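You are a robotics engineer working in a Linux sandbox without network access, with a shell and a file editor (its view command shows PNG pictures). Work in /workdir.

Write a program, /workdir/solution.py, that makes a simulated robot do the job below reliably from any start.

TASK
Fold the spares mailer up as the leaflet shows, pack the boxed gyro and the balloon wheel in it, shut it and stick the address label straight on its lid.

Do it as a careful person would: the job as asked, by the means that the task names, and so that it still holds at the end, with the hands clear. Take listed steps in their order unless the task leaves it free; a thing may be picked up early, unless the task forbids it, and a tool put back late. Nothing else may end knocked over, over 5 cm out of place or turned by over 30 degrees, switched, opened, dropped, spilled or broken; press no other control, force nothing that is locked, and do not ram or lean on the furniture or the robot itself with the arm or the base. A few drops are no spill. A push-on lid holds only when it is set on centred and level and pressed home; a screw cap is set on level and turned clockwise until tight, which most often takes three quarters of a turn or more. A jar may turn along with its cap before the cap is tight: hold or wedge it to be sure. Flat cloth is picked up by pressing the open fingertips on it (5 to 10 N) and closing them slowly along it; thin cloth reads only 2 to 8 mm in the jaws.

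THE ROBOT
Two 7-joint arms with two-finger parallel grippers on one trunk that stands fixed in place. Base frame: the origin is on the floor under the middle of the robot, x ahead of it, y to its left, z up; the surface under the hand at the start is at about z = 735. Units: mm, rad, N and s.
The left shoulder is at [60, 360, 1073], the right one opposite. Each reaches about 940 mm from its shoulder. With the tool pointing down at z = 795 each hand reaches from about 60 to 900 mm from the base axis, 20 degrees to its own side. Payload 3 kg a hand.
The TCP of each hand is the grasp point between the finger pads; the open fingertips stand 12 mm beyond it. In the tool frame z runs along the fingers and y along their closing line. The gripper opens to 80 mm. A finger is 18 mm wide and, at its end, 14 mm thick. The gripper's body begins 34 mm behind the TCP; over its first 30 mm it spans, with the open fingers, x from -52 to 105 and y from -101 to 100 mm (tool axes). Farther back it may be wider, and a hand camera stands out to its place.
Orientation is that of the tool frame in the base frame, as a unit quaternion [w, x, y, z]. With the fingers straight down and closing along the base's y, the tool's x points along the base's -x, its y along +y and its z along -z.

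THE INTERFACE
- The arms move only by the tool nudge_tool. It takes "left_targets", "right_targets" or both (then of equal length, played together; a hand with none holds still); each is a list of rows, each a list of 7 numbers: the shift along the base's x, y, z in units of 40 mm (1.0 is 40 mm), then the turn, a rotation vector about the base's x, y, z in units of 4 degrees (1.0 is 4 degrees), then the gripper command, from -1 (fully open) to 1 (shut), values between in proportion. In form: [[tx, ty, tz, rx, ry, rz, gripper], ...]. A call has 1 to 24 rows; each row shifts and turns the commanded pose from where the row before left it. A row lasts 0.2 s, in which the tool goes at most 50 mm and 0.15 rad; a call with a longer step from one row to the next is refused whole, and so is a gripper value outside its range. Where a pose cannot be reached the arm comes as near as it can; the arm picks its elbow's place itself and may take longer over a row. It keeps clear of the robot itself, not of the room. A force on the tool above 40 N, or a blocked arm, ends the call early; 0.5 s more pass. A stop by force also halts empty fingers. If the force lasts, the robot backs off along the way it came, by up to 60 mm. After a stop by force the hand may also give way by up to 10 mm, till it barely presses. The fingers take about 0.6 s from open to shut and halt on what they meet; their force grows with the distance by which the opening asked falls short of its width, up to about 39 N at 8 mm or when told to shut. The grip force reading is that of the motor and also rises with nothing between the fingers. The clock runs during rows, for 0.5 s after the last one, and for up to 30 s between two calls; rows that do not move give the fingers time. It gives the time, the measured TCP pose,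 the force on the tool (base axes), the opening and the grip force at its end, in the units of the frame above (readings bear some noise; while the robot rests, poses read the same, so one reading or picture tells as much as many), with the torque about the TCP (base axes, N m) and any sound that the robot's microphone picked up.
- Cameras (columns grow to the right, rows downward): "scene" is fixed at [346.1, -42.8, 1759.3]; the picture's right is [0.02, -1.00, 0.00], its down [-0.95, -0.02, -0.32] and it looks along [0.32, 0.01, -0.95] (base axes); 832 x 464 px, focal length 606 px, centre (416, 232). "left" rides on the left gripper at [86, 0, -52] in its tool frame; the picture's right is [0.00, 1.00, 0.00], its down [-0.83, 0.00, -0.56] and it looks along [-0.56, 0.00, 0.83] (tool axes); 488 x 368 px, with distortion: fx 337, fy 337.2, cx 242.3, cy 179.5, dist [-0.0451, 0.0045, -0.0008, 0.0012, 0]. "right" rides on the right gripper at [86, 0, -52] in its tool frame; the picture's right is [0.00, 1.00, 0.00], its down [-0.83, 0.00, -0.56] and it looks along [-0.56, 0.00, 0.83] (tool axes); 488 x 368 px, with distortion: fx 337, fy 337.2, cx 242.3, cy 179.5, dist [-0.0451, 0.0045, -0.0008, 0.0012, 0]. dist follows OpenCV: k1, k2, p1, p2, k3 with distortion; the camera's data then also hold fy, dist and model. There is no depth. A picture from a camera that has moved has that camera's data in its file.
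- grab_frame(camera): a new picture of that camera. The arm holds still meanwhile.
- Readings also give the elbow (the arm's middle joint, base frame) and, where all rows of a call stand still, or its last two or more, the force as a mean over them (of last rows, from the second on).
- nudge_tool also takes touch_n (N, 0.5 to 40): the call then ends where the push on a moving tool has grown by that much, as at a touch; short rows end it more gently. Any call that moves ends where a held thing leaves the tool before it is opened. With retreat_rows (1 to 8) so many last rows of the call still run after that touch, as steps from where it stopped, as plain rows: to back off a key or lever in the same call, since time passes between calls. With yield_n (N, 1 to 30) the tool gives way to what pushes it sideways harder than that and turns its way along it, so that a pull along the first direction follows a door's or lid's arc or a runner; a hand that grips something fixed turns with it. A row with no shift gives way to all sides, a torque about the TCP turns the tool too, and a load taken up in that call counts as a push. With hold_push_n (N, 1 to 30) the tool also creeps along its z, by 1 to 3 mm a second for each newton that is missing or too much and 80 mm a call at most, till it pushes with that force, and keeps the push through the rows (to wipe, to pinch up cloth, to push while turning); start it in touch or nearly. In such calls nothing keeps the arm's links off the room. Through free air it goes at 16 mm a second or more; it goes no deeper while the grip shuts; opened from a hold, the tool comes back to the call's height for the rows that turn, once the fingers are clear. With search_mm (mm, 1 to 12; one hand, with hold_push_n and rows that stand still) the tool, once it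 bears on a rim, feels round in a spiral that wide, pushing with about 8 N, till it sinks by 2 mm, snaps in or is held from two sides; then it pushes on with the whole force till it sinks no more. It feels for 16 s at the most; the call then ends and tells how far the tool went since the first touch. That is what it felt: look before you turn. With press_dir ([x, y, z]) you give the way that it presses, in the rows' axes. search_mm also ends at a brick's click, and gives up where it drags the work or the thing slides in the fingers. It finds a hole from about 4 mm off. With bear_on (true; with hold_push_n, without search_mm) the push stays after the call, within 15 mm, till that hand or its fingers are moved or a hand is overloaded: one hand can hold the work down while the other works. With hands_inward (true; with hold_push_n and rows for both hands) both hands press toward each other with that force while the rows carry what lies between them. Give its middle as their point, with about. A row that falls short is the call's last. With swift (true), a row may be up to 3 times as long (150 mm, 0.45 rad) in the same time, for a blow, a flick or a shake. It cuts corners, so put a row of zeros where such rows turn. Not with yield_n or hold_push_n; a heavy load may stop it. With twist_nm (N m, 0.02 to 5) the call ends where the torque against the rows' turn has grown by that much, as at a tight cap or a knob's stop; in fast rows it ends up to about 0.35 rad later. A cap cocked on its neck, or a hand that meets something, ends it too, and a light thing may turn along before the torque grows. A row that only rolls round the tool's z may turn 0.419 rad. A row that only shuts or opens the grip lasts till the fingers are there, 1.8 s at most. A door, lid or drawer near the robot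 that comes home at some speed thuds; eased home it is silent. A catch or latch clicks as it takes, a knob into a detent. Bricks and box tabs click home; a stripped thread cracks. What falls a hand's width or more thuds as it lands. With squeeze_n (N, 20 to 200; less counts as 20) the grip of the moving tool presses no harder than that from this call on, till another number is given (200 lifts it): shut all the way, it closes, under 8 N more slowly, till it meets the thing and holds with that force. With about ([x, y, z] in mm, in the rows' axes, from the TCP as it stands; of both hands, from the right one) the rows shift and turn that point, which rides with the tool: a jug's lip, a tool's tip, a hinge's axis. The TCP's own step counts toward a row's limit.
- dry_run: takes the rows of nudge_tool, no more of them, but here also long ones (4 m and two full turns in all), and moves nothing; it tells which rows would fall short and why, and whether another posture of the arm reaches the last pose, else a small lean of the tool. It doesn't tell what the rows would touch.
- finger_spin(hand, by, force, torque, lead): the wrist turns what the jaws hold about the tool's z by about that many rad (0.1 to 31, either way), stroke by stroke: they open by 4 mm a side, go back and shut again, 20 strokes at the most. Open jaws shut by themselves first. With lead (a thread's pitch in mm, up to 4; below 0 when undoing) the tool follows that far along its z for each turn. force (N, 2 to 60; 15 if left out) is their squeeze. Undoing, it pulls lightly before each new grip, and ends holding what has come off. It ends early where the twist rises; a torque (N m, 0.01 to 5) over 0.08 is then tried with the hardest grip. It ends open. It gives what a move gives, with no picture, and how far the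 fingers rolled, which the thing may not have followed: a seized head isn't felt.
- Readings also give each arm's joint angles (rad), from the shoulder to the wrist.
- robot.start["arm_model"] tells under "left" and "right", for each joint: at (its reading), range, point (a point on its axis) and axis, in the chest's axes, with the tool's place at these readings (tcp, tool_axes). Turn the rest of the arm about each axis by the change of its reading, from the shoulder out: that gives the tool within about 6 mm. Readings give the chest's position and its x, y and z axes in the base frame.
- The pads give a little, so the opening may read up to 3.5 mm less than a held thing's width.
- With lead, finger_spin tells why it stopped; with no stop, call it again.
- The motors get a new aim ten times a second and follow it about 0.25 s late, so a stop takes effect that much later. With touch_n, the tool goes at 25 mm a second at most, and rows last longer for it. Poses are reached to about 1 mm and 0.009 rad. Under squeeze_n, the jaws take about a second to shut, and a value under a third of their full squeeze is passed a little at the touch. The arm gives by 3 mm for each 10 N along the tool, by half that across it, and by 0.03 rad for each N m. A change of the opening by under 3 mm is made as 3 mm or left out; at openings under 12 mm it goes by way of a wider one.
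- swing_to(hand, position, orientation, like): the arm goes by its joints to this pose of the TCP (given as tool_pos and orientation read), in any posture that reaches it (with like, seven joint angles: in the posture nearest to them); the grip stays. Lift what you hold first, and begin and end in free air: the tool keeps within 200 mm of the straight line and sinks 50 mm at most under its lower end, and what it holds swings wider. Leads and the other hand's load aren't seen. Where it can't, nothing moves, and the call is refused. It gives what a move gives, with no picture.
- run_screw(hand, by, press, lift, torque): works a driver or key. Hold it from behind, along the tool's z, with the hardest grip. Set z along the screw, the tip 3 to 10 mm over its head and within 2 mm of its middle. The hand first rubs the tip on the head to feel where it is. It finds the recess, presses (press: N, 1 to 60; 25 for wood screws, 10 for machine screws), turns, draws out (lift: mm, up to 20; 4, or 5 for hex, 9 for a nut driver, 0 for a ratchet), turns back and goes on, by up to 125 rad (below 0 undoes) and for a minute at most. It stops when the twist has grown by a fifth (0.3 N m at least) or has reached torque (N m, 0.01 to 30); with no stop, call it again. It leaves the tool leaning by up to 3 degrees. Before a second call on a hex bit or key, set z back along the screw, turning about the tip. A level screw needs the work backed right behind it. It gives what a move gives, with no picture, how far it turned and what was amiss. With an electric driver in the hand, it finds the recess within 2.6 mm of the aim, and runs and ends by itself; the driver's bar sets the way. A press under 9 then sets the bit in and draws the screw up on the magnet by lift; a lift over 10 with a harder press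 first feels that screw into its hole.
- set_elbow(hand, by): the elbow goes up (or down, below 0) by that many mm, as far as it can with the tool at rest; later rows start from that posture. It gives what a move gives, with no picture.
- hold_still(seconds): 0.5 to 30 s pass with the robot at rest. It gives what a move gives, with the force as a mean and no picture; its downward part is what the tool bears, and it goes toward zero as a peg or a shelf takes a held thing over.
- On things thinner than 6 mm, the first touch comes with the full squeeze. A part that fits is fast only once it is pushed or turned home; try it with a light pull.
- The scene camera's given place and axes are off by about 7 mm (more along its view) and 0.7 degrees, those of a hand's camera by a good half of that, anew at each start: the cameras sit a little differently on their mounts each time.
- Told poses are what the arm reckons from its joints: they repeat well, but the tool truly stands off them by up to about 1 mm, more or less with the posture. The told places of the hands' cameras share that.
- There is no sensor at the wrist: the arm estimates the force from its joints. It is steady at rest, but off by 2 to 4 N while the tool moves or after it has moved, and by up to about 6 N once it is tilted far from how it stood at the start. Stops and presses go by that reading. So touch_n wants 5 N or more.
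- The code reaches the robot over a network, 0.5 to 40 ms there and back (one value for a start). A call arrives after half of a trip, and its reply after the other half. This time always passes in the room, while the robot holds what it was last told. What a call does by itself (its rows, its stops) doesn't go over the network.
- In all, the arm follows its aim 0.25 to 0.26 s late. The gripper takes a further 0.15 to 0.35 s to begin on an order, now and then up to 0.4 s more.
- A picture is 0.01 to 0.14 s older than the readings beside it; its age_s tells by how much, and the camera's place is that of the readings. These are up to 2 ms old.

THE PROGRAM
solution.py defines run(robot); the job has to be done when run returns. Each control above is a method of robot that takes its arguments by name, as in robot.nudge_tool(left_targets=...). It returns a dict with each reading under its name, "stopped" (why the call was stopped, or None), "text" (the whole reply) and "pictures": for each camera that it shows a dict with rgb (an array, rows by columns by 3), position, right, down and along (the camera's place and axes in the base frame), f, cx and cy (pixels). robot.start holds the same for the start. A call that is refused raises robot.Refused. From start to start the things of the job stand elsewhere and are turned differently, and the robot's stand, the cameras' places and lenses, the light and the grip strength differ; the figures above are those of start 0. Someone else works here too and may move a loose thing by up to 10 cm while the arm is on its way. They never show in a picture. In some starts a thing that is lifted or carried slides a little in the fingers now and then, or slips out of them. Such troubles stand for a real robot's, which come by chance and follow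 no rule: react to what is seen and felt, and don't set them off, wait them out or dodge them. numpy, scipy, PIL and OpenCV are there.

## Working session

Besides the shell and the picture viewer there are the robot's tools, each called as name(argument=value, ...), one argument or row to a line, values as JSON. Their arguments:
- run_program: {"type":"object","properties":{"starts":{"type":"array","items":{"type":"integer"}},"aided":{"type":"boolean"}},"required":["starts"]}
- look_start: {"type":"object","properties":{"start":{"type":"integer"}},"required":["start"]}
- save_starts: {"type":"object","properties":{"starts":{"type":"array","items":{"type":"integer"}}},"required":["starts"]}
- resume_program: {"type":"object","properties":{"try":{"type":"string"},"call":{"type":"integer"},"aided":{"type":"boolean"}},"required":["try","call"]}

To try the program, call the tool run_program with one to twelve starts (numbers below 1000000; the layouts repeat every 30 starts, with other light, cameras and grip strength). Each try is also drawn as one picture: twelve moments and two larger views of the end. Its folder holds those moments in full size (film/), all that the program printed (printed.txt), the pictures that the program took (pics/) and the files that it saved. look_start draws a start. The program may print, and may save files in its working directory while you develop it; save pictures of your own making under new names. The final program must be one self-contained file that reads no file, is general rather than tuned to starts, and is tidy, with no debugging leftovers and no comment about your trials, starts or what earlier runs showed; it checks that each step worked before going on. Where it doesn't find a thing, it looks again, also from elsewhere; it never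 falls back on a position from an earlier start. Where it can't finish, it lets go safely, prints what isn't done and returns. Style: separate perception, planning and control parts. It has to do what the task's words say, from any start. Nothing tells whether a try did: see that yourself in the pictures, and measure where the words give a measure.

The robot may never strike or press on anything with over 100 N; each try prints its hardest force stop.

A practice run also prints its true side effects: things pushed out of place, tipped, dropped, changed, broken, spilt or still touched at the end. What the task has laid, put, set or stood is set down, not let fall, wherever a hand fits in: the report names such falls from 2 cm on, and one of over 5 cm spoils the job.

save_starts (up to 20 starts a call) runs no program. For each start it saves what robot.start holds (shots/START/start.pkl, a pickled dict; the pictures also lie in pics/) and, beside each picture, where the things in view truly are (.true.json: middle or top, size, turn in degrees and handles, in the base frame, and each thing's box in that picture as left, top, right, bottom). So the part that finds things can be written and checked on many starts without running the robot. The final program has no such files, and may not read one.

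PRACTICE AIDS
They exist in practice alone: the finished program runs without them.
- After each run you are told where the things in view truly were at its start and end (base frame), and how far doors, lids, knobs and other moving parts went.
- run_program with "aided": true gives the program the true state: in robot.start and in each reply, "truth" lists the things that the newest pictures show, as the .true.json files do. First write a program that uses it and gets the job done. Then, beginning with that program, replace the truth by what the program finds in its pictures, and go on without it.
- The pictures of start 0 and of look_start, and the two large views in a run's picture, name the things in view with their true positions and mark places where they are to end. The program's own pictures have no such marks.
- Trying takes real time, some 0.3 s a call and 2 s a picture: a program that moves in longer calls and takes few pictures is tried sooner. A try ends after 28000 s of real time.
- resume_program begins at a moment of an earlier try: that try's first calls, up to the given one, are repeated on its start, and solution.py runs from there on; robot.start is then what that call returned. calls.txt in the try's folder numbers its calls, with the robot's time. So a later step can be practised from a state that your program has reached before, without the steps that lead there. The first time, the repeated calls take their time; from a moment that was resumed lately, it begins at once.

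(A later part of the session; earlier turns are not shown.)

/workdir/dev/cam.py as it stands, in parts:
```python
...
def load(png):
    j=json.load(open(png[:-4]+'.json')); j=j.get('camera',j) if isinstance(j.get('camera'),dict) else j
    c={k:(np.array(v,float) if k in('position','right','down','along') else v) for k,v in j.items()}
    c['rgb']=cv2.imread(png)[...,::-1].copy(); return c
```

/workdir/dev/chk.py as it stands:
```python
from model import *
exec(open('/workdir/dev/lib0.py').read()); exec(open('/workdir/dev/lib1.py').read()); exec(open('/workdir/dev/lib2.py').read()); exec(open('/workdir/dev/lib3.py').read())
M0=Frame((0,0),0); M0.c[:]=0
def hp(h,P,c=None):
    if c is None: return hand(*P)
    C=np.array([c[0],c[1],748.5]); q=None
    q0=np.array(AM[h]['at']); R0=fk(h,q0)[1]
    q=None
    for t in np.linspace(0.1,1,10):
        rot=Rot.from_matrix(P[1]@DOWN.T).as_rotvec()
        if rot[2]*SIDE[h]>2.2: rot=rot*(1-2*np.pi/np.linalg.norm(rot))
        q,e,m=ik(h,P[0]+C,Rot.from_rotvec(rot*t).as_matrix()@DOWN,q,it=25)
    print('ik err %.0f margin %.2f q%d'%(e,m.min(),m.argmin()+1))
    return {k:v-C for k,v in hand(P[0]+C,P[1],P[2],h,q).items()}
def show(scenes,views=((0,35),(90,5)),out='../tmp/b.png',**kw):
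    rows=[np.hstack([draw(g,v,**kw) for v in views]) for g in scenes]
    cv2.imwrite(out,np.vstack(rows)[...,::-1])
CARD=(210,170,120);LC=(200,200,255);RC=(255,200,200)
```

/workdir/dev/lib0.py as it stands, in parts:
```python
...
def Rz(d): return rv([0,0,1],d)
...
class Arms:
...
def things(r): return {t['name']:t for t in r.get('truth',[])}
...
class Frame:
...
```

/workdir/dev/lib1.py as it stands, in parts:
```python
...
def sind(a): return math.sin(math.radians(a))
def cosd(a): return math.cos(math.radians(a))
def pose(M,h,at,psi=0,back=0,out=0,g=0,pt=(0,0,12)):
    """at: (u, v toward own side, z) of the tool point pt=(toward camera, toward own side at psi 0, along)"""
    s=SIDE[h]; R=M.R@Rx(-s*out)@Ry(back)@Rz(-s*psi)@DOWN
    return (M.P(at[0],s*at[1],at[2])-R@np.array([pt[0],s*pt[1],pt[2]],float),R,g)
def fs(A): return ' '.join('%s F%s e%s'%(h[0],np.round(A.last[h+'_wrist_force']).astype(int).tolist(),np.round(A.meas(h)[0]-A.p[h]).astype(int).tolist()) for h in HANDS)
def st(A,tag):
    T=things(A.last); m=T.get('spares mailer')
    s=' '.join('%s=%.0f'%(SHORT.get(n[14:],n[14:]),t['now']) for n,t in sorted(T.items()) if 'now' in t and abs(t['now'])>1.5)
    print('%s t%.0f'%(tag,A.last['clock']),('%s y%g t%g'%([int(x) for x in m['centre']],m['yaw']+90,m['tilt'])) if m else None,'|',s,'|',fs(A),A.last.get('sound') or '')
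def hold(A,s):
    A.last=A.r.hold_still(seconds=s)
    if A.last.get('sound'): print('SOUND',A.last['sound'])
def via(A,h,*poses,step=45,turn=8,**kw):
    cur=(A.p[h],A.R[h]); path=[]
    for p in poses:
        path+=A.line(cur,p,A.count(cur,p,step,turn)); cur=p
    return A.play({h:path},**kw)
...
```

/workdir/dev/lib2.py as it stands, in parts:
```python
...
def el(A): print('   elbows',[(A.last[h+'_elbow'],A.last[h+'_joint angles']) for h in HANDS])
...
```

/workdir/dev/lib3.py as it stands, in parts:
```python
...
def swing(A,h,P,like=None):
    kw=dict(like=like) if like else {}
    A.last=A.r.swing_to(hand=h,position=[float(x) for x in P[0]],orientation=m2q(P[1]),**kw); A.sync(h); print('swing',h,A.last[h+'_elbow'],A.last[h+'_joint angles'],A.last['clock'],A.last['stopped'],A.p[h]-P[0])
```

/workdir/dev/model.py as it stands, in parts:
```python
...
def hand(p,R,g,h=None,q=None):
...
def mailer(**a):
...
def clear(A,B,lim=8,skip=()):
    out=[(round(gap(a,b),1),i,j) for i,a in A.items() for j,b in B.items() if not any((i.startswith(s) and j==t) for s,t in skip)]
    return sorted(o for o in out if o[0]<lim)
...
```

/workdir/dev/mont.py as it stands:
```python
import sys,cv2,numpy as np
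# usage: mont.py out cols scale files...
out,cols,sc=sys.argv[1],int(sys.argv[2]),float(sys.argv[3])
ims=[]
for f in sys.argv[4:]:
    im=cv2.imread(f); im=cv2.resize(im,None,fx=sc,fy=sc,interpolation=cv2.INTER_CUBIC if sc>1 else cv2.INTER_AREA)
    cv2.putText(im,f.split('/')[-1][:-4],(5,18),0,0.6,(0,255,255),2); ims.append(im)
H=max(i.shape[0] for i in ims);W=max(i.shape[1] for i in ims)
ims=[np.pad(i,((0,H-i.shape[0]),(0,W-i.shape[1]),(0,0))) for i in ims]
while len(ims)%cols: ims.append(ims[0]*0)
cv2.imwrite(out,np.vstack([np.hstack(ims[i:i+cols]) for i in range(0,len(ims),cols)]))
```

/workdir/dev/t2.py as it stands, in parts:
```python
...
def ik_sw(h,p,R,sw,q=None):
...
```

```bash
cd /workdir && ls runs/006_start4/pics | head -40; python - <<'E'
import json,glob
for s in range(30):
    T={}
    for f in glob.glob(f'shots/{s}/pics/*.true.json'):
        d=json.load(open(f))
        for t in (d if isinstance(d,list) else d.get('things',d.get('truth',[]))): T[t['name']]=t
    g=lambda n:(T[n]['centre'][:2],T[n].get('yaw')) if n in T else None
    print(s,g('spares mailer'),g('address label'),g('boxed gyro'),g('balloon wheel'),g('black project board'))
print(T.keys()); print(T.get('address label'))
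E
```

```text
000_left.json
000_left.png
000_right.json
000_right.png
000_scene.json
000_scene.png
003_right.json
003_right.png
006_right.json
006_right.png
008_right.json
008_right.png
012_right.json
012_right.png
014_right.json
014_right.png
016_right.json
016_right.png
018_right.json
018_right.png
021_right.json
021_right.png
023_right.json
023_right.png
025_right.json
025_right.png
028_right.json
028_right.png
032_right.json
032_right.png
034_right.json
034_right.png
039_right.json
039_right.png
0 ([619.0, -6.0], -90.0) ([707.0, -350.0], -90.0) ([763.0, 316.0], 56.0) ([590.0, 272.0], -167.0) ([702.0, -5.0], -90.0)
1 ([572.0, -71.0], -77.0) ([649.0, -402.0], -91.0) ([718.0, 227.0], 85.0) ([540.0, 221.0], 95.0) None
2 ([567.0, -22.0], -91.0) ([650.0, -368.0], -91.0) ([705.0, 305.0], -109.0) ([539.0, 233.0], 86.0) None
3 ([567.0, -144.0], -91.0) ([648.0, -490.0], -91.0) ([694.0, 160.0], -83.0) ([554.0, 188.0], -4.0) None
4 ([572.0, -120.0], -90.0) ([658.0, -465.0], -90.0) ([691.0, 137.0], -103.0) ([607.0, 246.0], -101.0) ([655.0, -120.0], -90.0)
5 ([569.0, 26.0], -90.0) ([653.0, -319.0], -90.0) ([691.0, 300.0], 54.0) ([541.0, 395.0], -177.0) None
6 ([572.0, -120.0], -90.0) ([658.0, -465.0], -90.0) ([692.0, 196.0], 37.0) ([517.0, 231.0], -177.0) ([655.0, -120.0], -90.0)
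7 ([561.0, -114.0], -90.0) ([649.0, -459.0], -90.0) ([707.0, 183.0], -75.0) ([552.0, 171.0], -55.0) None
8 ([573.0, -46.0], -90.0) ([659.0, -391.0], -90.0) ([716.0, 206.0], -113.0) ([619.0, 309.0], 16.0) None
9 ([572.0, 80.0], -90.0) ([658.0, -265.0], -90.0) ([706.0, 459.0], 77.0) ([667.0, 334.0], 144.0) None
10 ([569.0, -21.0], -90.0) ([653.0, -366.0], -90.0) ([717.0, 258.0], -135.0) ([678.0, 359.0], 7.0) None
11 ([565.0, -52.0], -89.0) ([655.0, -396.0], -89.0) ([722.0, 215.0], 144.0) ([573.0, 301.0], -17.0) None
12 ([561.0, -74.0], -90.0) ([649.0, -418.0], -90.0) ([698.0, 294.0], -172.0) ([502.0, 265.0], 32.0) None
13 ([567.0, -55.0], -90.0) ([656.0, -400.0], -90.0) ([726.0, 163.0], 7.0) ([681.0, 299.0], -44.0) None
14 ([565.0, -51.0], -90.0) ([648.0, -397.0], -90.0) ([714.0, 243.0], -16.0) ([675.0, 346.0], 134.0) None
15 ([616.0, -11.0], -90.0) ([705.0, -355.0], -90.0) ([742.0, 265.0], 47.0) ([542.0, 259.0], -130.0) None
16 ([563.0, -77.0], -90.0) ([650.0, -422.0], -90.0) ([711.0, 216.0], 14.0) ([528.0, 226.0], -90.0) None
17 ([561.0, 28.0], -90.0) ([649.0, -316.0], -90.0) ([693.0, 280.0], 85.0) ([582.0, 404.0], 117.0) None
18 ([610.0, 18.0], -89.0) ([700.0, -326.0], -89.0) ([754.0, 418.0], -148.0) ([584.0, 296.0], 83.0) None
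19 ([565.0, 96.0], -90.0) ([650.0, -250.0], -90.0) ([705.0, 483.0], 29.0) ([533.0, 445.0], 42.0) ([648.0, 95.0], -90.0)
20 ([563.0, -30.0], -90.0) ([649.0, -375.0], -90.0) ([714.0, 261.0], -96.0) ([490.0, 275.0], 55.0) None
21 ([572.0, -70.0], -90.0) ([658.0, -415.0], -90.0) ([693.0, 286.0], 20.0) ([592.0, 328.0], 145.0) None
22 ([576.0, -51.0], -94.0) ([652.0, -355.0], -89.0) ([706.0, 244.0], -164.0) ([593.0, 257.0], -117.0) None
23 ([569.0, -39.0], -90.0) ([653.0, -385.0], -90.0) ([720.0, 360.0], 149.0) ([627.0, 290.0], 31.0) None
24 ([563.0, 30.0], -89.0) ([654.0, -314.0], -89.0) ([723.0, 332.0], -88.0) ([476.0, 295.0], -151.0) None
25 ([564.0, 30.0], -89.0) ([654.0, -314.0], -89.0) ([721.0, 379.0], 63.0) ([565.0, 404.0], 160.0) ([647.0, 31.0], -89.0)
26 ([570.0, 56.0], -90.0) ([658.0, -289.0], -90.0) ([723.0, 313.0], -8.0) ([552.0, 371.0], 86.0) ([653.0, 56.0], -90.0)
27 ([572.0, 30.0], -90.0) ([658.0, -315.0], -90.0) ([695.0, 292.0], 138.0) ([570.0, 380.0], 41.0) None
28 ([565.0, -5.0], -90.0) ([651.0, -350.0], -90.0) ([716.0, 345.0], -82.0) ([552.0, 315.0], -24.0) None
29 ([572.0, -20.0], -90.0) ([658.0, -365.0], -90.0) ([718.0, 321.0], -124.0) ([489.0, 256.0], 138.0) None
dict_keys(['spares mailer', 'boxed gyro', 'spares mailer inside', 'balloon wheel', 'address label', 'spares mailer left inner wall', 'spares mailer right inner wall', 'spares mailer right wall top', 'spares mailer left wall top', 'spares mailer right outer wall', 'label feeder', 'spares mailer right front ear', 'spares mailer left outer wall', 'spares mailer left front ear', 'spares mailer right back ear', 'spares mailer left back ear'])
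{'name': 'address label', 'centre': [658.0, -365.0, 822.0], 'size': [66.0, 90.0, 0.0], 'yaw': -90.0, 'tilt': 0, 'foot_top_z': [821.0, 823.0]}
```

```bash
cd /workdir && ls runs/006_start4/pics/*right.png | tr '\n' ' ' && python dev/mont.py tmp/a.png 5 0.6 $(ls runs/006_start4/pics/*_right.png | head -20)
```

```text
runs/006_start4/pics/000_right.png runs/006_start4/pics/003_right.png runs/006_start4/pics/006_right.png runs/006_start4/pics/008_right.png runs/006_start4/pics/012_right.png runs/006_start4/pics/014_right.png runs/006_start4/pics/016_right.png runs/006_start4/pics/018_right.png runs/006_start4/pics/021_right.png runs/006_start4/pics/023_right.png runs/006_start4/pics/025_right.png runs/006_start4/pics/028_right.png runs/006_start4/pics/032_right.png runs/006_start4/pics/034_right.png runs/006_start4/pics/039_right.png 
```

View /workdir/tmp/a.png

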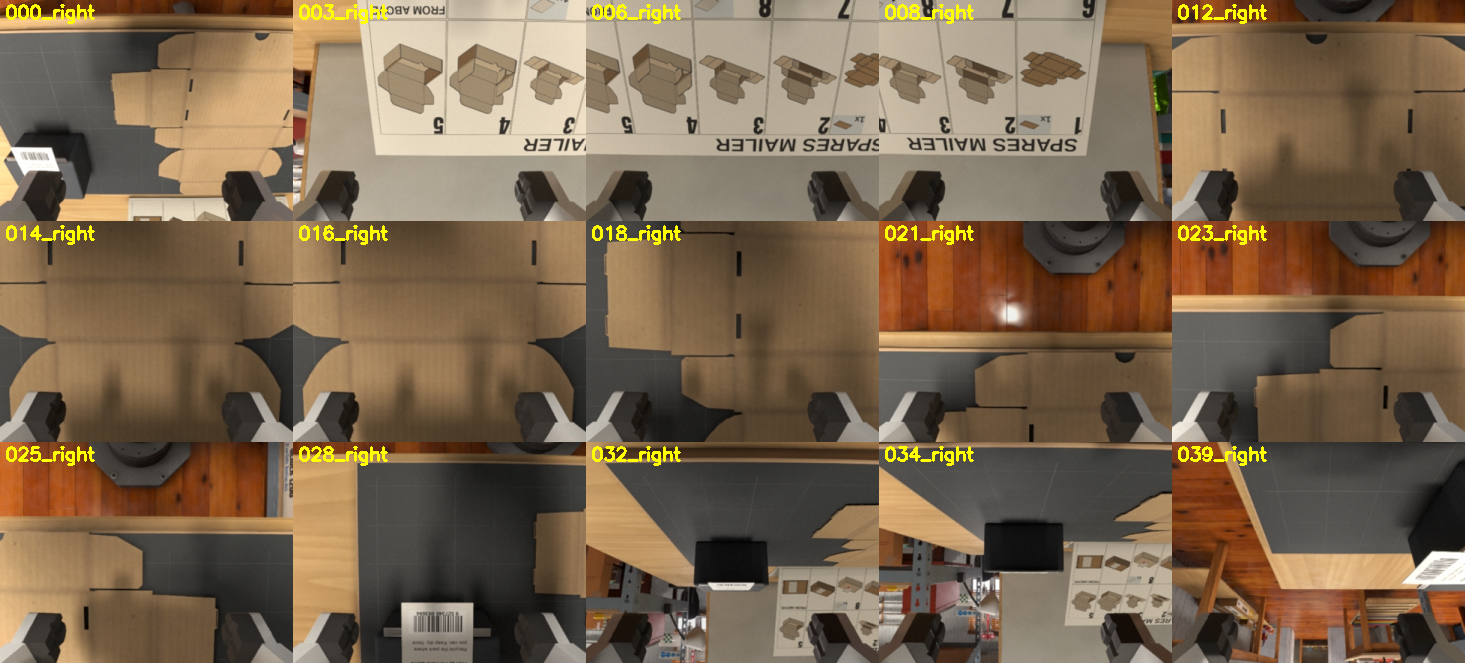

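```bash
cd /workdir && cat mk.sh
cat > dev/run.py <<'E'
def run(robot):
    A=Arms(robot); M=Frame((589,-28),-5); G=Frame((707,-350),0); h='right'
    Lp=lambda u,z,g,back=-45:pose(G,h,(u,0,z),90,back,0,g)
    try:
        via(A,'left',pose(M,'left',(0,200,200),90,0,0,80))
        via(A,h,pose(G,h,(-90,-60,220),90,-10,0,32))
        swing(A,h,Lp(-85,130,32),[-0.4,0.8,1.06,2.3,-2.26,1.04,0.65])
        via(A,h,Lp(-65,73.5,32)); robot.grab_frame(camera=h)
        via(A,h,Lp(-31,73.5,32),step=8); robot.grab_frame(camera=h); st(A,'at')
        via(A,h,Lp(-31,73.5,0),squeeze_n=200); st(A,'pinch %.1f'%A.last[h+'_gripper_width']); robot.grab_frame(camera=h)
        for s in (0,15,30,45,60,72):
            via(A,h,Lp(-21+s-(s+10)*cosd(52),73.5+(s+10)*sind(52),0),step=5); st(A,'s%d'%s); print(things(A.last).get('address label'))
            if s in (30,72): robot.grab_frame(camera=h)
        via(A,h,Lp(-20,190,0),step=10); st(A,'up'); print(things(robot.grab_frame(camera=h)).get('address label'))
        via(A,h,pose(M,h,(-20,20,170),90,-45,0,0),step=20); st(A,'over');  el(A)
        print(things(robot.grab_frame(camera=h)).get('address label'))
        via(A,'left',pose(M,'left',(0,110,160),90,0,15,80));robot.grab_frame(camera='left'); robot.grab_frame(camera='scene')
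    except RuntimeError as e: st(A,'ERR')
E
sh mk.sh
```

```text
cd /workdir; cat dev/lib0.py dev/lib1.py dev/lib2.py dev/lib3.py dev/run.py > solution.py; python -m py_compile solution.py
```

resume_program(
  try="054_start0",
  call=203,
  aided=true,
)

```text
start 0: the program ran to its end; ended at 431 s after 24 calls; force stops 0; side effects: pc label is still touched; picture: runs/055_start0/film.png
truly, at the start (base frame, mm): spares mailer middle [619.0, -6.0, 748.0], turned -90.0 degrees; boxed gyro middle [763.0, 316.0, 755.0], turned 56.0 degrees; spares mailer inside top [623.0, -6.0, 750.0], turned -90.0 degrees; balloon wheel middle [590.0, 272.0, 755.0], turned -167.0 degrees; address label middle [707.0, -350.0, 822.0], turned -90.0 degrees; spares mailer right front ear middle [535.0, -126.0, 748.0], turned to -0.0 degrees (shut 90.0, open 0.0); spares mailer right wall top middle [620.0, -166.0, 748.0], turned to -0.0 degrees (shut 90.0, open 0.0); spares mailer right outer wall middle [620.0, -134.0, 748.0], turned to 0.0 degrees (shut 90.0, open 0.0); spares mailer right inner wall middle [620.0, -198.0, 748.0], turned to -0.0 degrees (shut 90.0, open 0.0); spares mailer right back ear middle [704.0, -125.0, 748.0], turned to 0.0 degrees (shut 90.0, open 0.0); spares mailer front wall middle [533.0, -7.0, 748.0], turned to 0.0 degrees (shut 90.0, open 0.0); spares mailer back wall middle [704.0, -5.0, 748.0], turned to -0.0 degrees (shut 90.0, open 0.0); spares mailer left inner wall middle [617.0, 186.0, 748.0], turned to -0.0 degrees (shut 90.0, open 0.0); black project board middle [702.0, -5.0, 741.0], turned -90.0 degrees; spares mailer left front ear middle [533.0, 113.0, 748.0], turned to -0.0 degrees (shut 90.0, open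 0.0); spares mailer left wall top middle [617.0, 154.0, 748.0], turned to -0.0 degrees (shut 90.0, open 0.0)
truly, at the end (base frame, mm): spares mailer middle [589.0, -28.0, 748.0], turned -95.0 degrees; address label middle [588.0, -49.0, 893.0], turned -95.0 degrees; spares mailer left wall top middle [598.0, 67.0, 807.0], turned to 87.5 degrees (shut 90.0, open 0.0); spares mailer lid middle [590.0, -28.0, 804.0], turned to 91.3 degrees (shut 90.0, open 0.0); spares mailer left lid wing middle [597.0, 54.0, 784.0], turned to 103.2 degrees (shut 90.0, open 0.0); spares mailer left outer wall middle [598.0, 70.0, 778.0], turned to 89.5 degrees (shut 90.0, open 0.0); spares mailer left inner wall middle [598.0, 63.0, 778.0], turned to 91.8 degrees (shut 90.0, open 0.0); spares mailer right wall top middle [580.0, -123.0, 807.0], turned to 89.3 degrees (shut 90.0, open 0.0); spares mailer left front ear middle [566.0, 70.0, 776.0], turned to 89.5 degrees (shut 90.0, open 0.0); spares mailer front wall middle [532.0, -23.0, 777.0], turned to 89.3 degrees (shut 90.0, open 0.0); spares mailer tuck flap middle [535.0, -23.0, 776.0], turned to 88.3 degrees (shut 90.0, open 0.0); spares mailer right lid wing middle [582.0, -111.0, 783.0], turned to 101.3 degrees (shut 90.0, open 0.0); spares mailer right inner wall middle [581.0, -119.0, 778.0], turned to 90.0 degrees (shut 90.0, open 0.0); spares mailer right outer wall middle [580.0, -126.0, 778.0], turned to 89.5 degrees (shut 90.0, open 0.0); spares mailer back wall middle [645.0, -33.0, 778.0], turned to 91.0 degrees (shut 90.0, open 0.0); black project board middle [702.0, -5.0, 741.0], turned -90.0 degrees
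truly, parts that move: spares mailer right front ear turns from 90 (shut) to 0 (open) degrees: -0 at the start, -0 to -0 on the way, -0 at the end; spares mailer right wall top turns from 90 (shut) to 0 (open) degrees: -0 at the start, -0 to 89.4 on the way, 89.3 at the end; spares mailer right outer wall turns from 90 (shut) to 0 (open) degrees: 0 at the start, 0 to 89.5 on the way, 89.5 at the end; spares mailer right inner wall turns from 90 (shut) to 0 (open) degrees: -0 at the start, -0 to 90 on the way, 90 at the end; spares mailer right back ear turns from 90 (shut) to 0 (open) degrees: 0 at the start, 0 to 0 on the way, 0 at the end; spares mailer front wall turns from 90 (shut) to 0 (open) degrees: 0 at the start, 0 to 90.5 on the way, 89.3 at the end; spares mailer back wall turns from 90 (shut) to 0 (open) degrees: -0 at the start, -0 to 91.3 on the way, 91 at the end; spares mailer left inner wall turns from 90 (shut) to 0 (open) degrees: -0 at the start, -0 to 91.8 on the way, 91.8 at the end
 l F[-1, 0, 1] e[0, 0, 0] r F[-4, -1, 11] e[0, 0, 4] 
{'name': 'address label', 'centre': [703.0, -350.0, 843.0], 'size': [66.0, 90.0, 0.0], 'yaw': -90.0, 'tilt': 44, 'foot_top_z': [822.0, 864.0]}
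s15 t419 [589, -28, 748] y-5 t0 | B=91 F=89 Li=92 Lw=103 Lo=90 Lt=88 lid=91 Ri=90 Rw=101 Rt=89 tuck flap=88 | l F[-1, 0, 1] e[0, 0, 0] r F[-1, -2, 0] e[1, 0, 0] 
{'name': 'address label', 'centre': [717.0, -351.0, 837.0], 'size': [66.0, 90.0, 0.0], 'yaw': -90.0, 'tilt': 14, 'foot_top_z': [822.0, 851.0]}
s30 t420 [589, -28, 748] y-5 t0 | B=91 F=89 Li=92 Lw=103 Lo=90 Lt=88 lid=91 Ri=90 Rw=101 Rt=89 tuck flap=88 | l F[-1, 0, 1] e[0, 0, 0] r F[-1, -1, 1] e[0, 0, 0] 
{'name': 'address label', 'centre': [721.0, -351.0, 842.0], 'size': [66.0, 90.0, 0.0], 'yaw': -90.0, 'tilt': 25, 'foot_top_z': [822.0, 863.0]}
s45 t422 [589, -28, 748] y-5 t0 | B=91 F=89 Li=92 Lw=103 Lo=90 Lt=88 lid=91 Ri=90 Rw=101 Rt=89 tuck flap=88 | l F[-1, 0, 1] e[0, 0, 0] r F[0, 0, 2] e[1, 0, 0] 
{'name': 'address label', 'centre': [725.0, -351.0, 848.0], 'size': [66.0, 90.0, 0.0], 'yaw': -90.0, 'tilt': 35, 'foot_top_z': [822.0, 874.0]}
s60 t423 [589, -28, 748] y-5 t0 | B=91 F=89 Li=92 Lw=103 Lo=90 Lt=88 lid=91 Ri=90 Rw=101 Rt=89 tuck flap=88 | l F[-1, 0, 1] e[0, 0, 0] r F[1, -2, -1] e[0, 0, 0] 
{'name': 'address label', 'centre': [726.0, -351.0, 854.0], 'size': [66.0, 90.0, 0.0], 'yaw': -90.0, 'tilt': 46, 'foot_top_z': [822.0, 886.0]}
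s72 t424 [589, -28, 748] y-5 t0 | B=91 F=89 Li=92 Lw=103 Lo=90 Lt=88 lid=91 Ri=90 Rw=101 Rt=89 tuck flap=88 | l F[-1, 0, 1] e[0, 0, 0] r F[0, -1, 1] e[0, 0, 0] 
{'name': 'address label', 'centre': [728.0, -350.0, 861.0], 'size': [66.0, 90.0, 0.0], 'yaw': -90.0, 'tilt': 51, 'foot_top_z': [827.0, 896.0]}
up t426 [589, -28, 748] y-5 t0 | B=91 F=89 Li=92 Lw=103 Lo=90 Lt=88 lid=91 Ri=90 Rw=101 Rt=89 tuck flap=88 | l F[0, 0, 1] e[0, 0, 0] r F[0, -2, 0] e[0, 0, -1] 
{'name': 'address label', 'centre': [707.0, -351.0, 913.0], 'size': [66.0, 90.0, 0.0], 'yaw': -90.0, 'tilt': 51, 'foot_top_z': [878.0, 947.0]}
over t430 [589, -28, 748] y-5 t0 | B=91 F=89 Li=92 Lw=103 Lo=90 Lt=88 lid=91 Ri=90 Rw=101 Ro=90 Rt=89 tuck flap=88 | l F[0, -1, 0] e[0, 0, 0] r F[0, -2, 0] e[1, -1, -1] 
   elbows [([197.0, 299.0, 1363.0], [0.538, 0.225, -0.211, 2.084, 0.07, 0.84, -1.37]), ([252.0, -369.0, 1337.1], [-0.44, 0.475, 1.096, 2.264, -1.785, 0.796, 0.482])]
{'name': 'address label', 'centre': [588.0, -49.0, 892.0], 'size': [66.0, 90.0, 0.0], 'yaw': -95.0, 'tilt': 51, 'foot_top_z': [858.0, 927.0]}
```

```bash
cd /workdir && head -12 runs/055_start0/printed.txt | cut -c1-330; ls runs/055_start0/pics/*.png; tail -26 runs/055_start0/calls.txt | cut -c1-100; python dev/mont.py tmp/a.png 3 1.0 $(ls runs/055_start0/pics/*.png | grep -v scene | tail -8)
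```

```text
swing right [210.9, -511.2, 1320.0] [-1.122, 0.552, 1.028, 2.306, -2.456, 0.342, 0.463] 413.1 None [-0.3  0.2 -0.5]
at t416 [589, -28, 748] y-5 t0 | B=91 F=89 Li=92 Lw=103 Lo=90 Lt=88 lid=91 Ri=90 Rw=101 Rt=89 tuck flap=88 | l F[0, 0, 0] e[0, 0, 0] r F[-1, -2, 1] e[1, 1, 0] 
pinch 0.7 t417 [589, -28, 748] y-5 t0 | B=91 F=89 Li=92 Lw=103 Lo=90 Lt=88 lid=91 Ri=90 Rw=101 Rt=89 tuck flap=88 | l F[-1, 0, 0] e[-1, 0, 0] r F[0, 1, 25] e[2, 0, 11] 
s0 t418 [589, -28, 748] y-5 t0 | B=91 F=89 Li=92 Lw=103 Lo=90 Lt=88 lid=91 Ri=90 Rw=101 Rt=89 tuck flap=88 | l F[-1, 0, 1] e[0, 0, 0] r F[-4, -1, 11] e[0, 0, 4] 
{'name': 'address label', 'centre': [703.0, -350.0, 843.0], 'size': [66.0, 90.0, 0.0], 'yaw': -90.0, 'tilt': 44, 'foot_top_z': [822.0, 864.0]}
s15 t419 [589, -28, 748] y-5 t0 | B=91 F=89 Li=92 Lw=103 Lo=90 Lt=88 lid=91 Ri=90 Rw=101 Rt=89 tuck flap=88 | l F[-1, 0, 1] e[0, 0, 0] r F[-1, -2, 0] e[1, 0, 0] 
{'name': 'address label', 'centre': [717.0, -351.0, 837.0], 'size': [66.0, 90.0, 0.0], 'yaw': -90.0, 'tilt': 14, 'foot_top_z': [822.0, 851.0]}
s30 t420 [589, -28, 748] y-5 t0 | B=91 F=89 Li=92 Lw=103 Lo=90 Lt=88 lid=91 Ri=90 Rw=101 Rt=89 tuck flap=88 | l F[-1, 0, 1] e[0, 0, 0] r F[-1, -1, 1] e[0, 0, 0] 
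{'name': 'address label', 'centre': [721.0, -351.0, 842.0], 'size': [66.0, 90.0, 0.0], 'yaw': -90.0, 'tilt': 25, 'foot_top_z': [822.0, 863.0]}
s45 t422 [589, -28, 748] y-5 t0 | B=91 F=89 Li=92 Lw=103 Lo=90 Lt=88 lid=91 Ri=90 Rw=101 Rt=89 tuck flap=88 | l F[-1, 0, 1] e[0, 0, 0] r F[0, 0, 2] e[1, 0, 0] 
{'name': 'address label', 'centre': [725.0, -351.0, 848.0], 'size': [66.0, 90.0, 0.0], 'yaw': -90.0, 'tilt': 35, 'foot_top_z': [822.0, 874.0]}
s60 t423 [589, -28, 748] y-5 t0 | B=91 F=89 Li=92 Lw=103 Lo=90 Lt=88 lid=91 Ri=90 Rw=101 Rt=89 tuck flap=88 | l F[-1, 0, 1] e[0, 0, 0] r F[1, -2, -1] e[0, 0, 0] 
runs/055_start0/pics/264_right.png
runs/055_start0/pics/266_right.png
runs/055_start0/pics/268_right.png
runs/055_start0/pics/273_right.png
runs/055_start0/pics/277_right.png
runs/055_start0/pics/279_right.png
runs/055_start0/pics/281_right.png
runs/055_start0/pics/283_left.png
runs/055_start0/pics/284_scene.png
202 405.4 s nudge_tool
203 406.7 s nudge_tool
204 408.4 s nudge_tool
205 410.0 s nudge_tool
206 413.1 s swing_to
207 414.2 s nudge_tool
208 414.2 s grab_frame
209 415.8 s nudge_tool
210 415.8 s grab_frame
211 417.1 s nudge_tool
212 417.2 s grab_frame
213 418.1 s nudge_tool
214 419.2 s nudge_tool
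215 420.4 s nudge_tool
216 420.4 s grab_frame
217 421.5 s nudge_tool
218 422.6 s nudge_tool
219 423.8 s nudge_tool
220 423.8 s grab_frame
221 425.5 s nudge_tool
222 425.6 s grab_frame
223 429.5 s nudge_tool
224 429.5 s grab_frame
225 430.7 s nudge_tool
226 430.7 s grab_frame
227 430.7 s grab_frame
```

View /workdir/tmp/a.png

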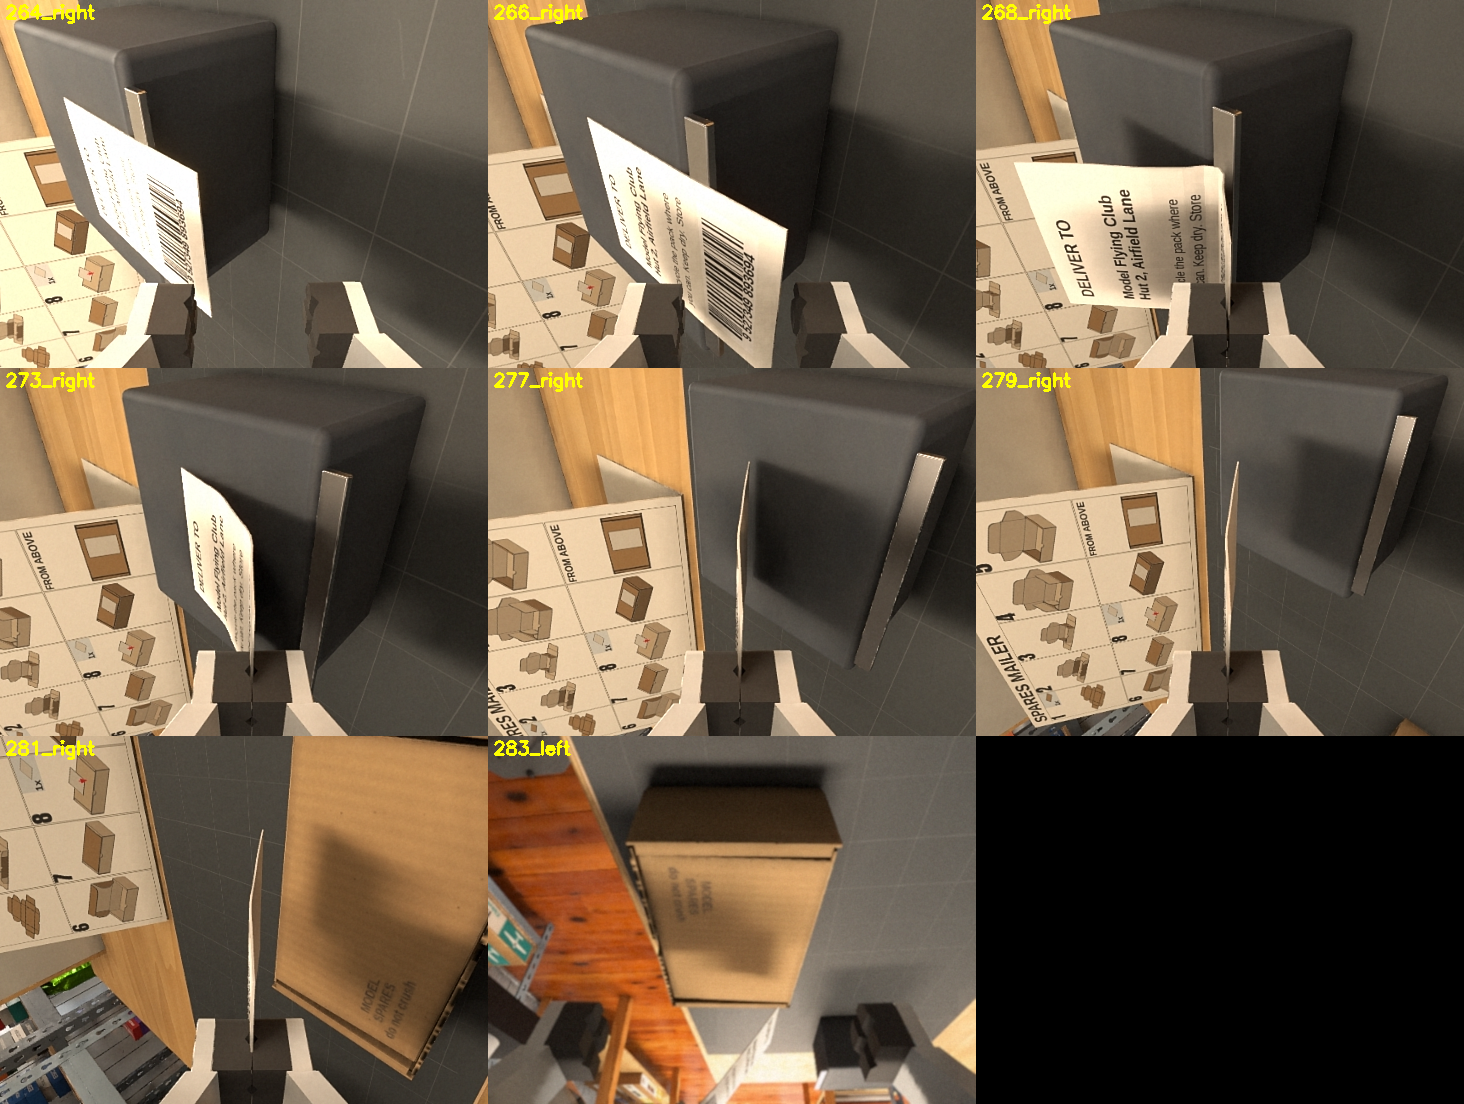

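```bash
cd /workdir
cat > dev/run.py <<'E'
def run(robot):
    A=Arms(robot); M=Frame((589,-28),-5); h='right'; A.g[h]=0
    Z=60
    Lp=lambda u,z,g,back=-45:pose(M,h,(u,20,z),90,back,0,g)
    def lab(t):
        l=things(A.last).get('address label'); print(t,l and (M.R.T@(np.array(l['centre'])-M.c),l['yaw']+95,l['tilt'],l['foot_top_z']),fs(A),things(A.last)['spares mailer']['centre'])
    try:
        via(A,h,Lp(-4,Z+70,0),step=20); lab('above')
        via(A,h,Lp(-4,Z+59,0),step=3); lab('touch'); robot.grab_frame(camera=h)
        for s in (10,20,30,40,50,58):
            via(A,h,Lp(45-s-(78-s)*cosd(47),Z+(78-s)*sind(47),0),step=3); lab('s%d'%s)
        robot.grab_frame(camera=h); hold(A,1)
        u,z=45-58-20*cosd(47),Z+20*sind(47)
        via(A,h,Lp(u+4,z+4,12)); lab('open'); robot.grab_frame(camera=h)
        via(A,h,Lp(u-2,z+10,12),step=2); lab('back1'); robot.grab_frame(camera=h)
        via(A,h,Lp(u-12,z+14,12),step=2); lab('back2'); robot.grab_frame(camera=h)
        via(A,h,Lp(u-30,z+20,12),step=3); lab('back3'); robot.grab_frame(camera=h)
    except RuntimeError as e: st(A,'ERR')
E
sh mk.sh
```

```text
(no output)
```

resume_program(
  try="055_start0",
  call=223,
  aided=true,
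)

```text
start 0: the program ran to its end; ended at 447 s after 19 calls; force stops 0; side effects: pc label is still touched; picture: runs/056_start0/film.png
truly, at the start (base frame, mm): spares mailer middle [619.0, -6.0, 748.0], turned -90.0 degrees; boxed gyro middle [763.0, 316.0, 755.0], turned 56.0 degrees; spares mailer inside top [623.0, -6.0, 750.0], turned -90.0 degrees; balloon wheel middle [590.0, 272.0, 755.0], turned -167.0 degrees; address label middle [707.0, -350.0, 822.0], turned -90.0 degrees; spares mailer right front ear middle [535.0, -126.0, 748.0], turned to -0.0 degrees (shut 90.0, open 0.0); spares mailer right wall top middle [620.0, -166.0, 748.0], turned to -0.0 degrees (shut 90.0, open 0.0); spares mailer right outer wall middle [620.0, -134.0, 748.0], turned to 0.0 degrees (shut 90.0, open 0.0); spares mailer right inner wall middle [620.0, -198.0, 748.0], turned to -0.0 degrees (shut 90.0, open 0.0); spares mailer right back ear middle [704.0, -125.0, 748.0], turned to 0.0 degrees (shut 90.0, open 0.0); spares mailer front wall middle [533.0, -7.0, 748.0], turned to 0.0 degrees (shut 90.0, open 0.0); spares mailer back wall middle [704.0, -5.0, 748.0], turned to -0.0 degrees (shut 90.0, open 0.0); spares mailer left inner wall middle [617.0, 186.0, 748.0], turned to -0.0 degrees (shut 90.0, open 0.0); black project board middle [702.0, -5.0, 741.0], turned -90.0 degrees; spares mailer left front ear middle [533.0, 113.0, 748.0], turned to -0.0 degrees (shut 90.0, open 0.0); spares mailer left wall top middle [617.0, 154.0, 748.0], turned to -0.0 degrees (shut 90.0, open 0.0)
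truly, at the end (base frame, mm): spares mailer middle [550.0, -29.0, 748.0], turned -103.0 degrees; address label middle [555.0, -50.0, 828.0], turned -103.0 degrees; spares mailer lid middle [551.0, -29.0, 804.0], turned to 91.2 degrees (shut 90.0, open 0.0); spares mailer tuck flap middle [498.0, -16.0, 777.0], turned to 88.3 degrees (shut 90.0, open 0.0); spares mailer front wall middle [495.0, -16.0, 777.0], turned to 89.4 degrees (shut 90.0, open 0.0); spares mailer right wall top middle [528.0, -121.0, 807.0], turned to 89.2 degrees (shut 90.0, open 0.0); spares mailer right lid wing middle [531.0, -109.0, 783.0], turned to 101.2 degrees (shut 90.0, open 0.0); spares mailer right inner wall middle [529.0, -118.0, 778.0], turned to 90.0 degrees (shut 90.0, open 0.0); spares mailer right outer wall middle [527.0, -125.0, 778.0], turned to 89.5 degrees (shut 90.0, open 0.0); spares mailer back wall middle [605.0, -42.0, 778.0], turned to 91.0 degrees (shut 90.0, open 0.0); spares mailer left lid wing middle [570.0, 51.0, 784.0], turned to 103.2 degrees (shut 90.0, open 0.0); spares mailer left wall top middle [572.0, 64.0, 807.0], turned to 87.4 degrees (shut 90.0, open 0.0); spares mailer left inner wall middle [571.0, 60.0, 778.0], turned to 91.9 degrees (shut 90.0, open 0.0); spares mailer left outer wall middle [573.0, 67.0, 778.0], turned to 89.5 degrees (shut 90.0, open 0.0); black project board middle [702.0, -5.0, 741.0], turned -90.0 degrees; label feeder middle [746.0, -350.0, 784.0], turned -90.0 degrees
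truly, parts that move: spares mailer right front ear turns from 90 (shut) to 0 (open) degrees: -0 at the start, -0 to 89.5 on the way, 89.5 at the end; spares mailer right wall top turns from 90 (shut) to 0 (open) degrees: -0 at the start, -0 to 89.3 on the way, 89.2 at the end; spares mailer right outer wall turns from 90 (shut) to 0 (open) degrees: 0 at the start, 0 to 89.5 on the way, 89.5 at the end; spares mailer right inner wall turns from 90 (shut) to 0 (open) degrees: -0 at the start, -0 to 90 on the way, 90 at the end; spares mailer right back ear turns from 90 (shut) to 0 (open) degrees: 0 at the start, 0 to 0 on the way, 0 at the end; spares mailer front wall turns from 90 (shut) to 0 (open) degrees: 0 at the start, 0 to 89.4 on the way, 89.4 at the end; spares mailer back wall turns from 90 (shut) to 0 (open) degrees: -0 at the start, -0 to 91.1 on the way, 91 at the end; spares mailer left inner wall turns from 90 (shut) to 0 (open) degrees: -0 at the start, -0 to 91.9 on the way, 91.9 at the end
above (array([ 16.8, -19.6, 104.5]), 0.0, 50, [819.0, 888.0]) l F[0, 0, 0] e[0, 0, 0] r F[0, -1, 1] e[0, 1, 0] [589.0, -28.0, 748.0]
touch (array([ 16.8, -19.6,  93.5]), 0.0, 50, [808.0, 876.0]) l F[0, 0, 0] e[0, 0, 0] r F[0, -2, 1] e[0, 1, 0] [589.0, -28.0, 748.0]
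s10 (array([ 13.8, -19.9,  88.5]), 0.0, 41, [808.0, 867.0]) l F[0, 0, 0] e[0, 0, 0] r F[-1, -1, 2] e[0, 0, 0] [589.0, -28.0, 748.0]
s20 (array([ 12.8, -20. ,  85.5]), 0.0, 34, [808.0, 860.0]) l F[0, -1, 0] e[0, 0, 0] r F[-1, -2, 1] e[0, 0, 0] [589.0, -28.0, 748.0]
s30 (array([ 10.8, -20.1,  81.5]), 0.0, 28, [808.0, 853.0]) l F[0, 0, 0] e[0, 0, 0] r F[0, -1, 1] e[0, 0, 0] [589.0, -28.0, 748.0]
s40 (array([  8.8, -20.3,  78.5]), 0.0, 23, [808.0, 846.0]) l F[0, -1, 0] e[0, 0, 0] r F[-1, -2, 0] e[-1, 0, 1] [589.0, -28.0, 748.0]
s50 (array([  6.7, -19.5,  74.5]), 0.0, 17, [808.0, 839.0]) l F[-1, 0, 0] e[0, 0, 0] r F[-2, -1, 0] e[0, 1, 1] [589.0, -28.0, 748.0]
s58 (array([  4.7, -19.7,  71.5]), 0.0, 5, [808.0, 833.0]) l F[-1, 0, 0] e[0, 0, 0] r F[-1, -1, 0] e[0, 1, 1] [588.0, -28.0, 748.0]
open (array([  3.7, -19.7,  71.5]), 0.0, 4, [808.0, 832.0]) l F[-1, 0, 0] e[0, 0, 0] r F[-1, 0, 0] e[-1, 1, 0] [587.0, -28.0, 748.0]
back1 (array([ -2.2, -20.3,  74.5]), -1.0, 15, [808.0, 838.0]) l F[0, -1, 0] e[0, 0, 0] r F[0, -1, 0] e[-1, 1, 0] [581.0, -28.0, 748.0]
back2 (array([-13.1, -22.2,  76.5]), -3.0, 24, [808.0, 842.0]) l F[-1, 0, 0] e[0, 0, 0] r F[-2, -2, 0] e[-1, 1, 0] [570.0, -28.0, 748.0]
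back3 (array([-32. , -24.9,  79.5]), -8.0, 36, [808.0, 849.0]) l F[-1, 0, 0] e[0, 0, 0] r F[0, -2, 0] e[-1, 0, 0] [550.0, -29.0, 748.0]
```

```bash
cd /workdir && python dev/mont.py tmp/a.png 3 1.0 $(ls runs/056_start0/pics/*.png | grep -v scene | tail -6); tail -20 runs/056_start0/calls.txt | cut -c1-60 | tr '\n' ';'
```

```text
223 429.5 s nudge_tool;224 430.6 s nudge_tool;225 432.0 s nudge_tool;226 432.0 s grab_frame;227 433.3 s nudge_tool;228 434.5 s nudge_tool;229 435.6 s nudge_tool;230 436.7 s nudge_tool;231 437.9 s nudge_tool;232 439.0 s nudge_tool;233 439.0 s grab_frame;234 440.6 s hold_still;235 441.8 s nudge_tool;236 441.8 s grab_frame;237 443.4 s nudge_tool;238 443.4 s grab_frame;239 445.1 s nudge_tool;240 445.1 s grab_frame;241 447.1 s nudge_tool;242 447.1 s grab_frame;
```

View /workdir/tmp/a.png

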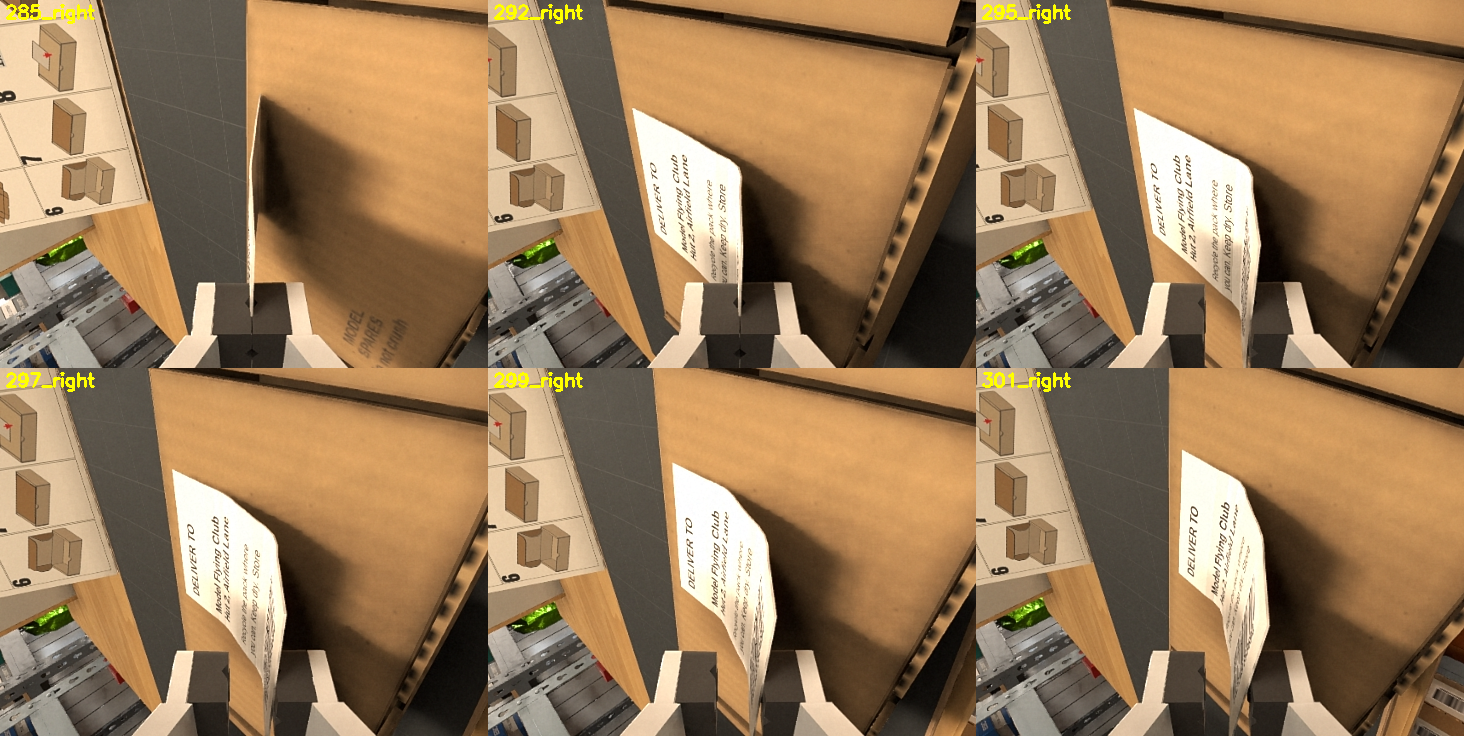

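```bash
cd /workdir/dev && cat >> lib3.py <<'E'
def turned(M,at,yaw):
    F=Frame((0,0),0); F.c=M.P(*at); F.R=M.R@Rz(yaw); return F
def label_hold(M,depth,yaw=-25,out=48): return pose(turned(M,(21,-8,60),yaw),'left',(0,-0.3*depth,-depth),90,0,out,0,(9,0,12))
E
cat > t4.py <<'E'
from t2 import *
h='left'; lo,hi=np.array(AM[h]['range']).T
base=dict(F=90,B=90,lid=90,tuck=90,Lw=100,Rw=100,**{s+k:90 for s in 'LR' for k in ('Fe','Be','o','t','i')})
m=mailer(**base)[0]
for yaw in (0,-15,-30,-45):
  for out in (35,45,55):
    P=label_hold(M0,0,yaw,out); hh=hand(*P); s=''
    for back in (-45,-35):
        R=hand(*pose(M0,'right',(-30,20,74),90,back,0,12)); s+=str([(float(x),i,j) for x,i,j in clear(hh,R,25)][:1])
    r=[]
    for c in ((540,-170),(600,-170),(540,80)):
        P2=label_hold(Frame(c,0),0,yaw,out); rr=[]
        for sw in (0,25,50):
            q,e=ik_sw(h,P2[0],P2[1],sw,[0.5,0.5,0,2,0.3,0.8,-1.4]); mm=np.minimum(q-lo,hi-q); rr.append('%.2f/%d'%(mm.min(),mm.argmin()+1) if e<1e-3 else 'x')
        r.append(' '.join(rr))
    print(yaw,out,s,[(float(x),i,j) for x,i,j in clear(hh,m,12,[('tip','lid')])][:2],' | '.join(r))
E
python t4.py
```

```text
[[-2.86 -1.73 -2.86  0.1  -2.86 -0.58 -3.65]
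 [ 2.86  1.73  2.86  3.04  2.86  3.12  2.08]]
[[ 60.  360.    0. ]
 [ 60.  360.    0. ]
 [-35.8 369.1 301. ]
 [ 40.8 351.4 325.9]
 [393.4 280.8 168.1]
 [393.4 280.8 168.1]
 [480.  264.5  61.2]]
[[ 0.    0.   -1.  ]
 [ 0.09  1.    0.  ]
 [ 0.3  -0.03 -0.95]
 [ 0.21  0.98  0.04]
 [-0.8   0.15  0.59]
 [ 0.19  0.98  0.  ]
 [-0.   -0.    1.  ]]
[0.0946, -0.30962, 0.12566, 2.5035, 0.04555, 0.94475, 0.18989]
0 35 [(-22.4, 'body', 'block')][(-32.1, 'body', 'block')] [(0.1, 'cam', 'Lt'), (1.8, 'cam', 'Lo')] 0.94/2 0.83/6 0.54/2 | 0.82/2 0.74/2 0.49/2 | 0.89/4 0.81/4 0.69/2
0 45 [(-22.4, 'body', 'block')][(-23.2, 'body', 'block')] [(-8.8, 'cam', 'Lo'), (-7.6, 'cam', 'Lt')] 0.94/2 0.83/6 0.53/2 | 0.82/2 0.75/2 0.49/2 | 0.89/4 0.85/4 0.70/2
0 55 [(-14.2, 'body', 'block')][(-13.1, 'body', 'block')] [(-11.0, 'cam', 'Lo'), (-8.0, 'cam', 'LBe')] 0.93/2 0.84/2 0.58/2 | 0.82/2 0.74/2 0.51/2 | 0.89/4 0.87/4 0.72/2
-15 35 [(-10.9, 'body', 'block')][(-11.2, 'body', 'block')] [(0.1, 'cam', 'Lt'), (1.6, 'cam', 'Li')] 0.91/2 0.81/2 0.54/2 | 0.77/2 0.70/2 0.48/2 | 0.95/4 0.89/4 0.70/2
-15 45 [(-0.8, 'body', 'block')][(-0.6, 'body', 'block')] [(-14.6, 'cam', 'Lo'), (-11.1, 'cam', 'LBe')] 0.90/2 0.81/2 0.54/2 | 0.76/2 0.69/2 0.47/2 | 0.98/4 0.92/4 0.69/2
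-15 55 [(8.8, 'body', 'block')][(9.3, 'body', 'block')] [(-16.9, 'cam', 'Lo'), (-13.6, 'cam', 'LBe')] 0.88/2 0.79/2 0.55/2 | 0.74/2 0.67/2 0.47/2 | 1.01/4 0.97/4 0.68/2
-30 35 [(5.8, 'block', 'body')][(-5.2, 'block', 'body')] [(3.0, 'cam', 'B'), (4.1, 'cam', 'lid')] 0.85/2 0.77/2 0.53/2 | 0.68/2 0.62/2 0.44/2 | 1.04/4 0.99/4 0.69/2
-30 45 [(19.2, 'block', 'body')][(7.1, 'block', 'body')] [(0.2, 'cam', 'B'), (1.5, 'cam', 'lid')] 0.83/2 0.75/2 0.51/2 | 0.65/2 0.60/2 0.42/2 | 1.09/4 1.00/2 0.67/2
-30 55 [(23.7, 'tip-', 'tip-')][(18.1, 'block', 'body')] [(-0.9, 'cam', 'B'), (5.4, 'cam', 'Lw')] 0.79/2 0.72/2 0.49/2 | 0.61/2 0.56/2 0.39/2 | 1.07/2 0.95/2 0.64/2
-45 35 [(9.6, 'block', 'body')][(-4.4, 'block', 'body')] [] 0.77/2 0.70/2 0.49/2 | 0.53/2 0.49/2 0.35/2 | 1.13/2 0.99/2 0.67/2
-45 45 [(22.7, 'block', 'body')][(10.4, 'block', 'body')] [] 0.72/2 0.65/2 0.46/2 | 0.42/2 0.40/2 0.29/2 | 1.06/2 0.94/2 0.64/2
-45 55 [(23.4, 'tip-', 'tip-')][(19.9, 'tip-', 'tip-')] [(11.3, 'fin+', 'lid'), (11.3, 'fin-', 'lid')] 0.65/2 0.59/2 0.41/2 | x x x | 0.98/2 0.87/2 0.60/2
```

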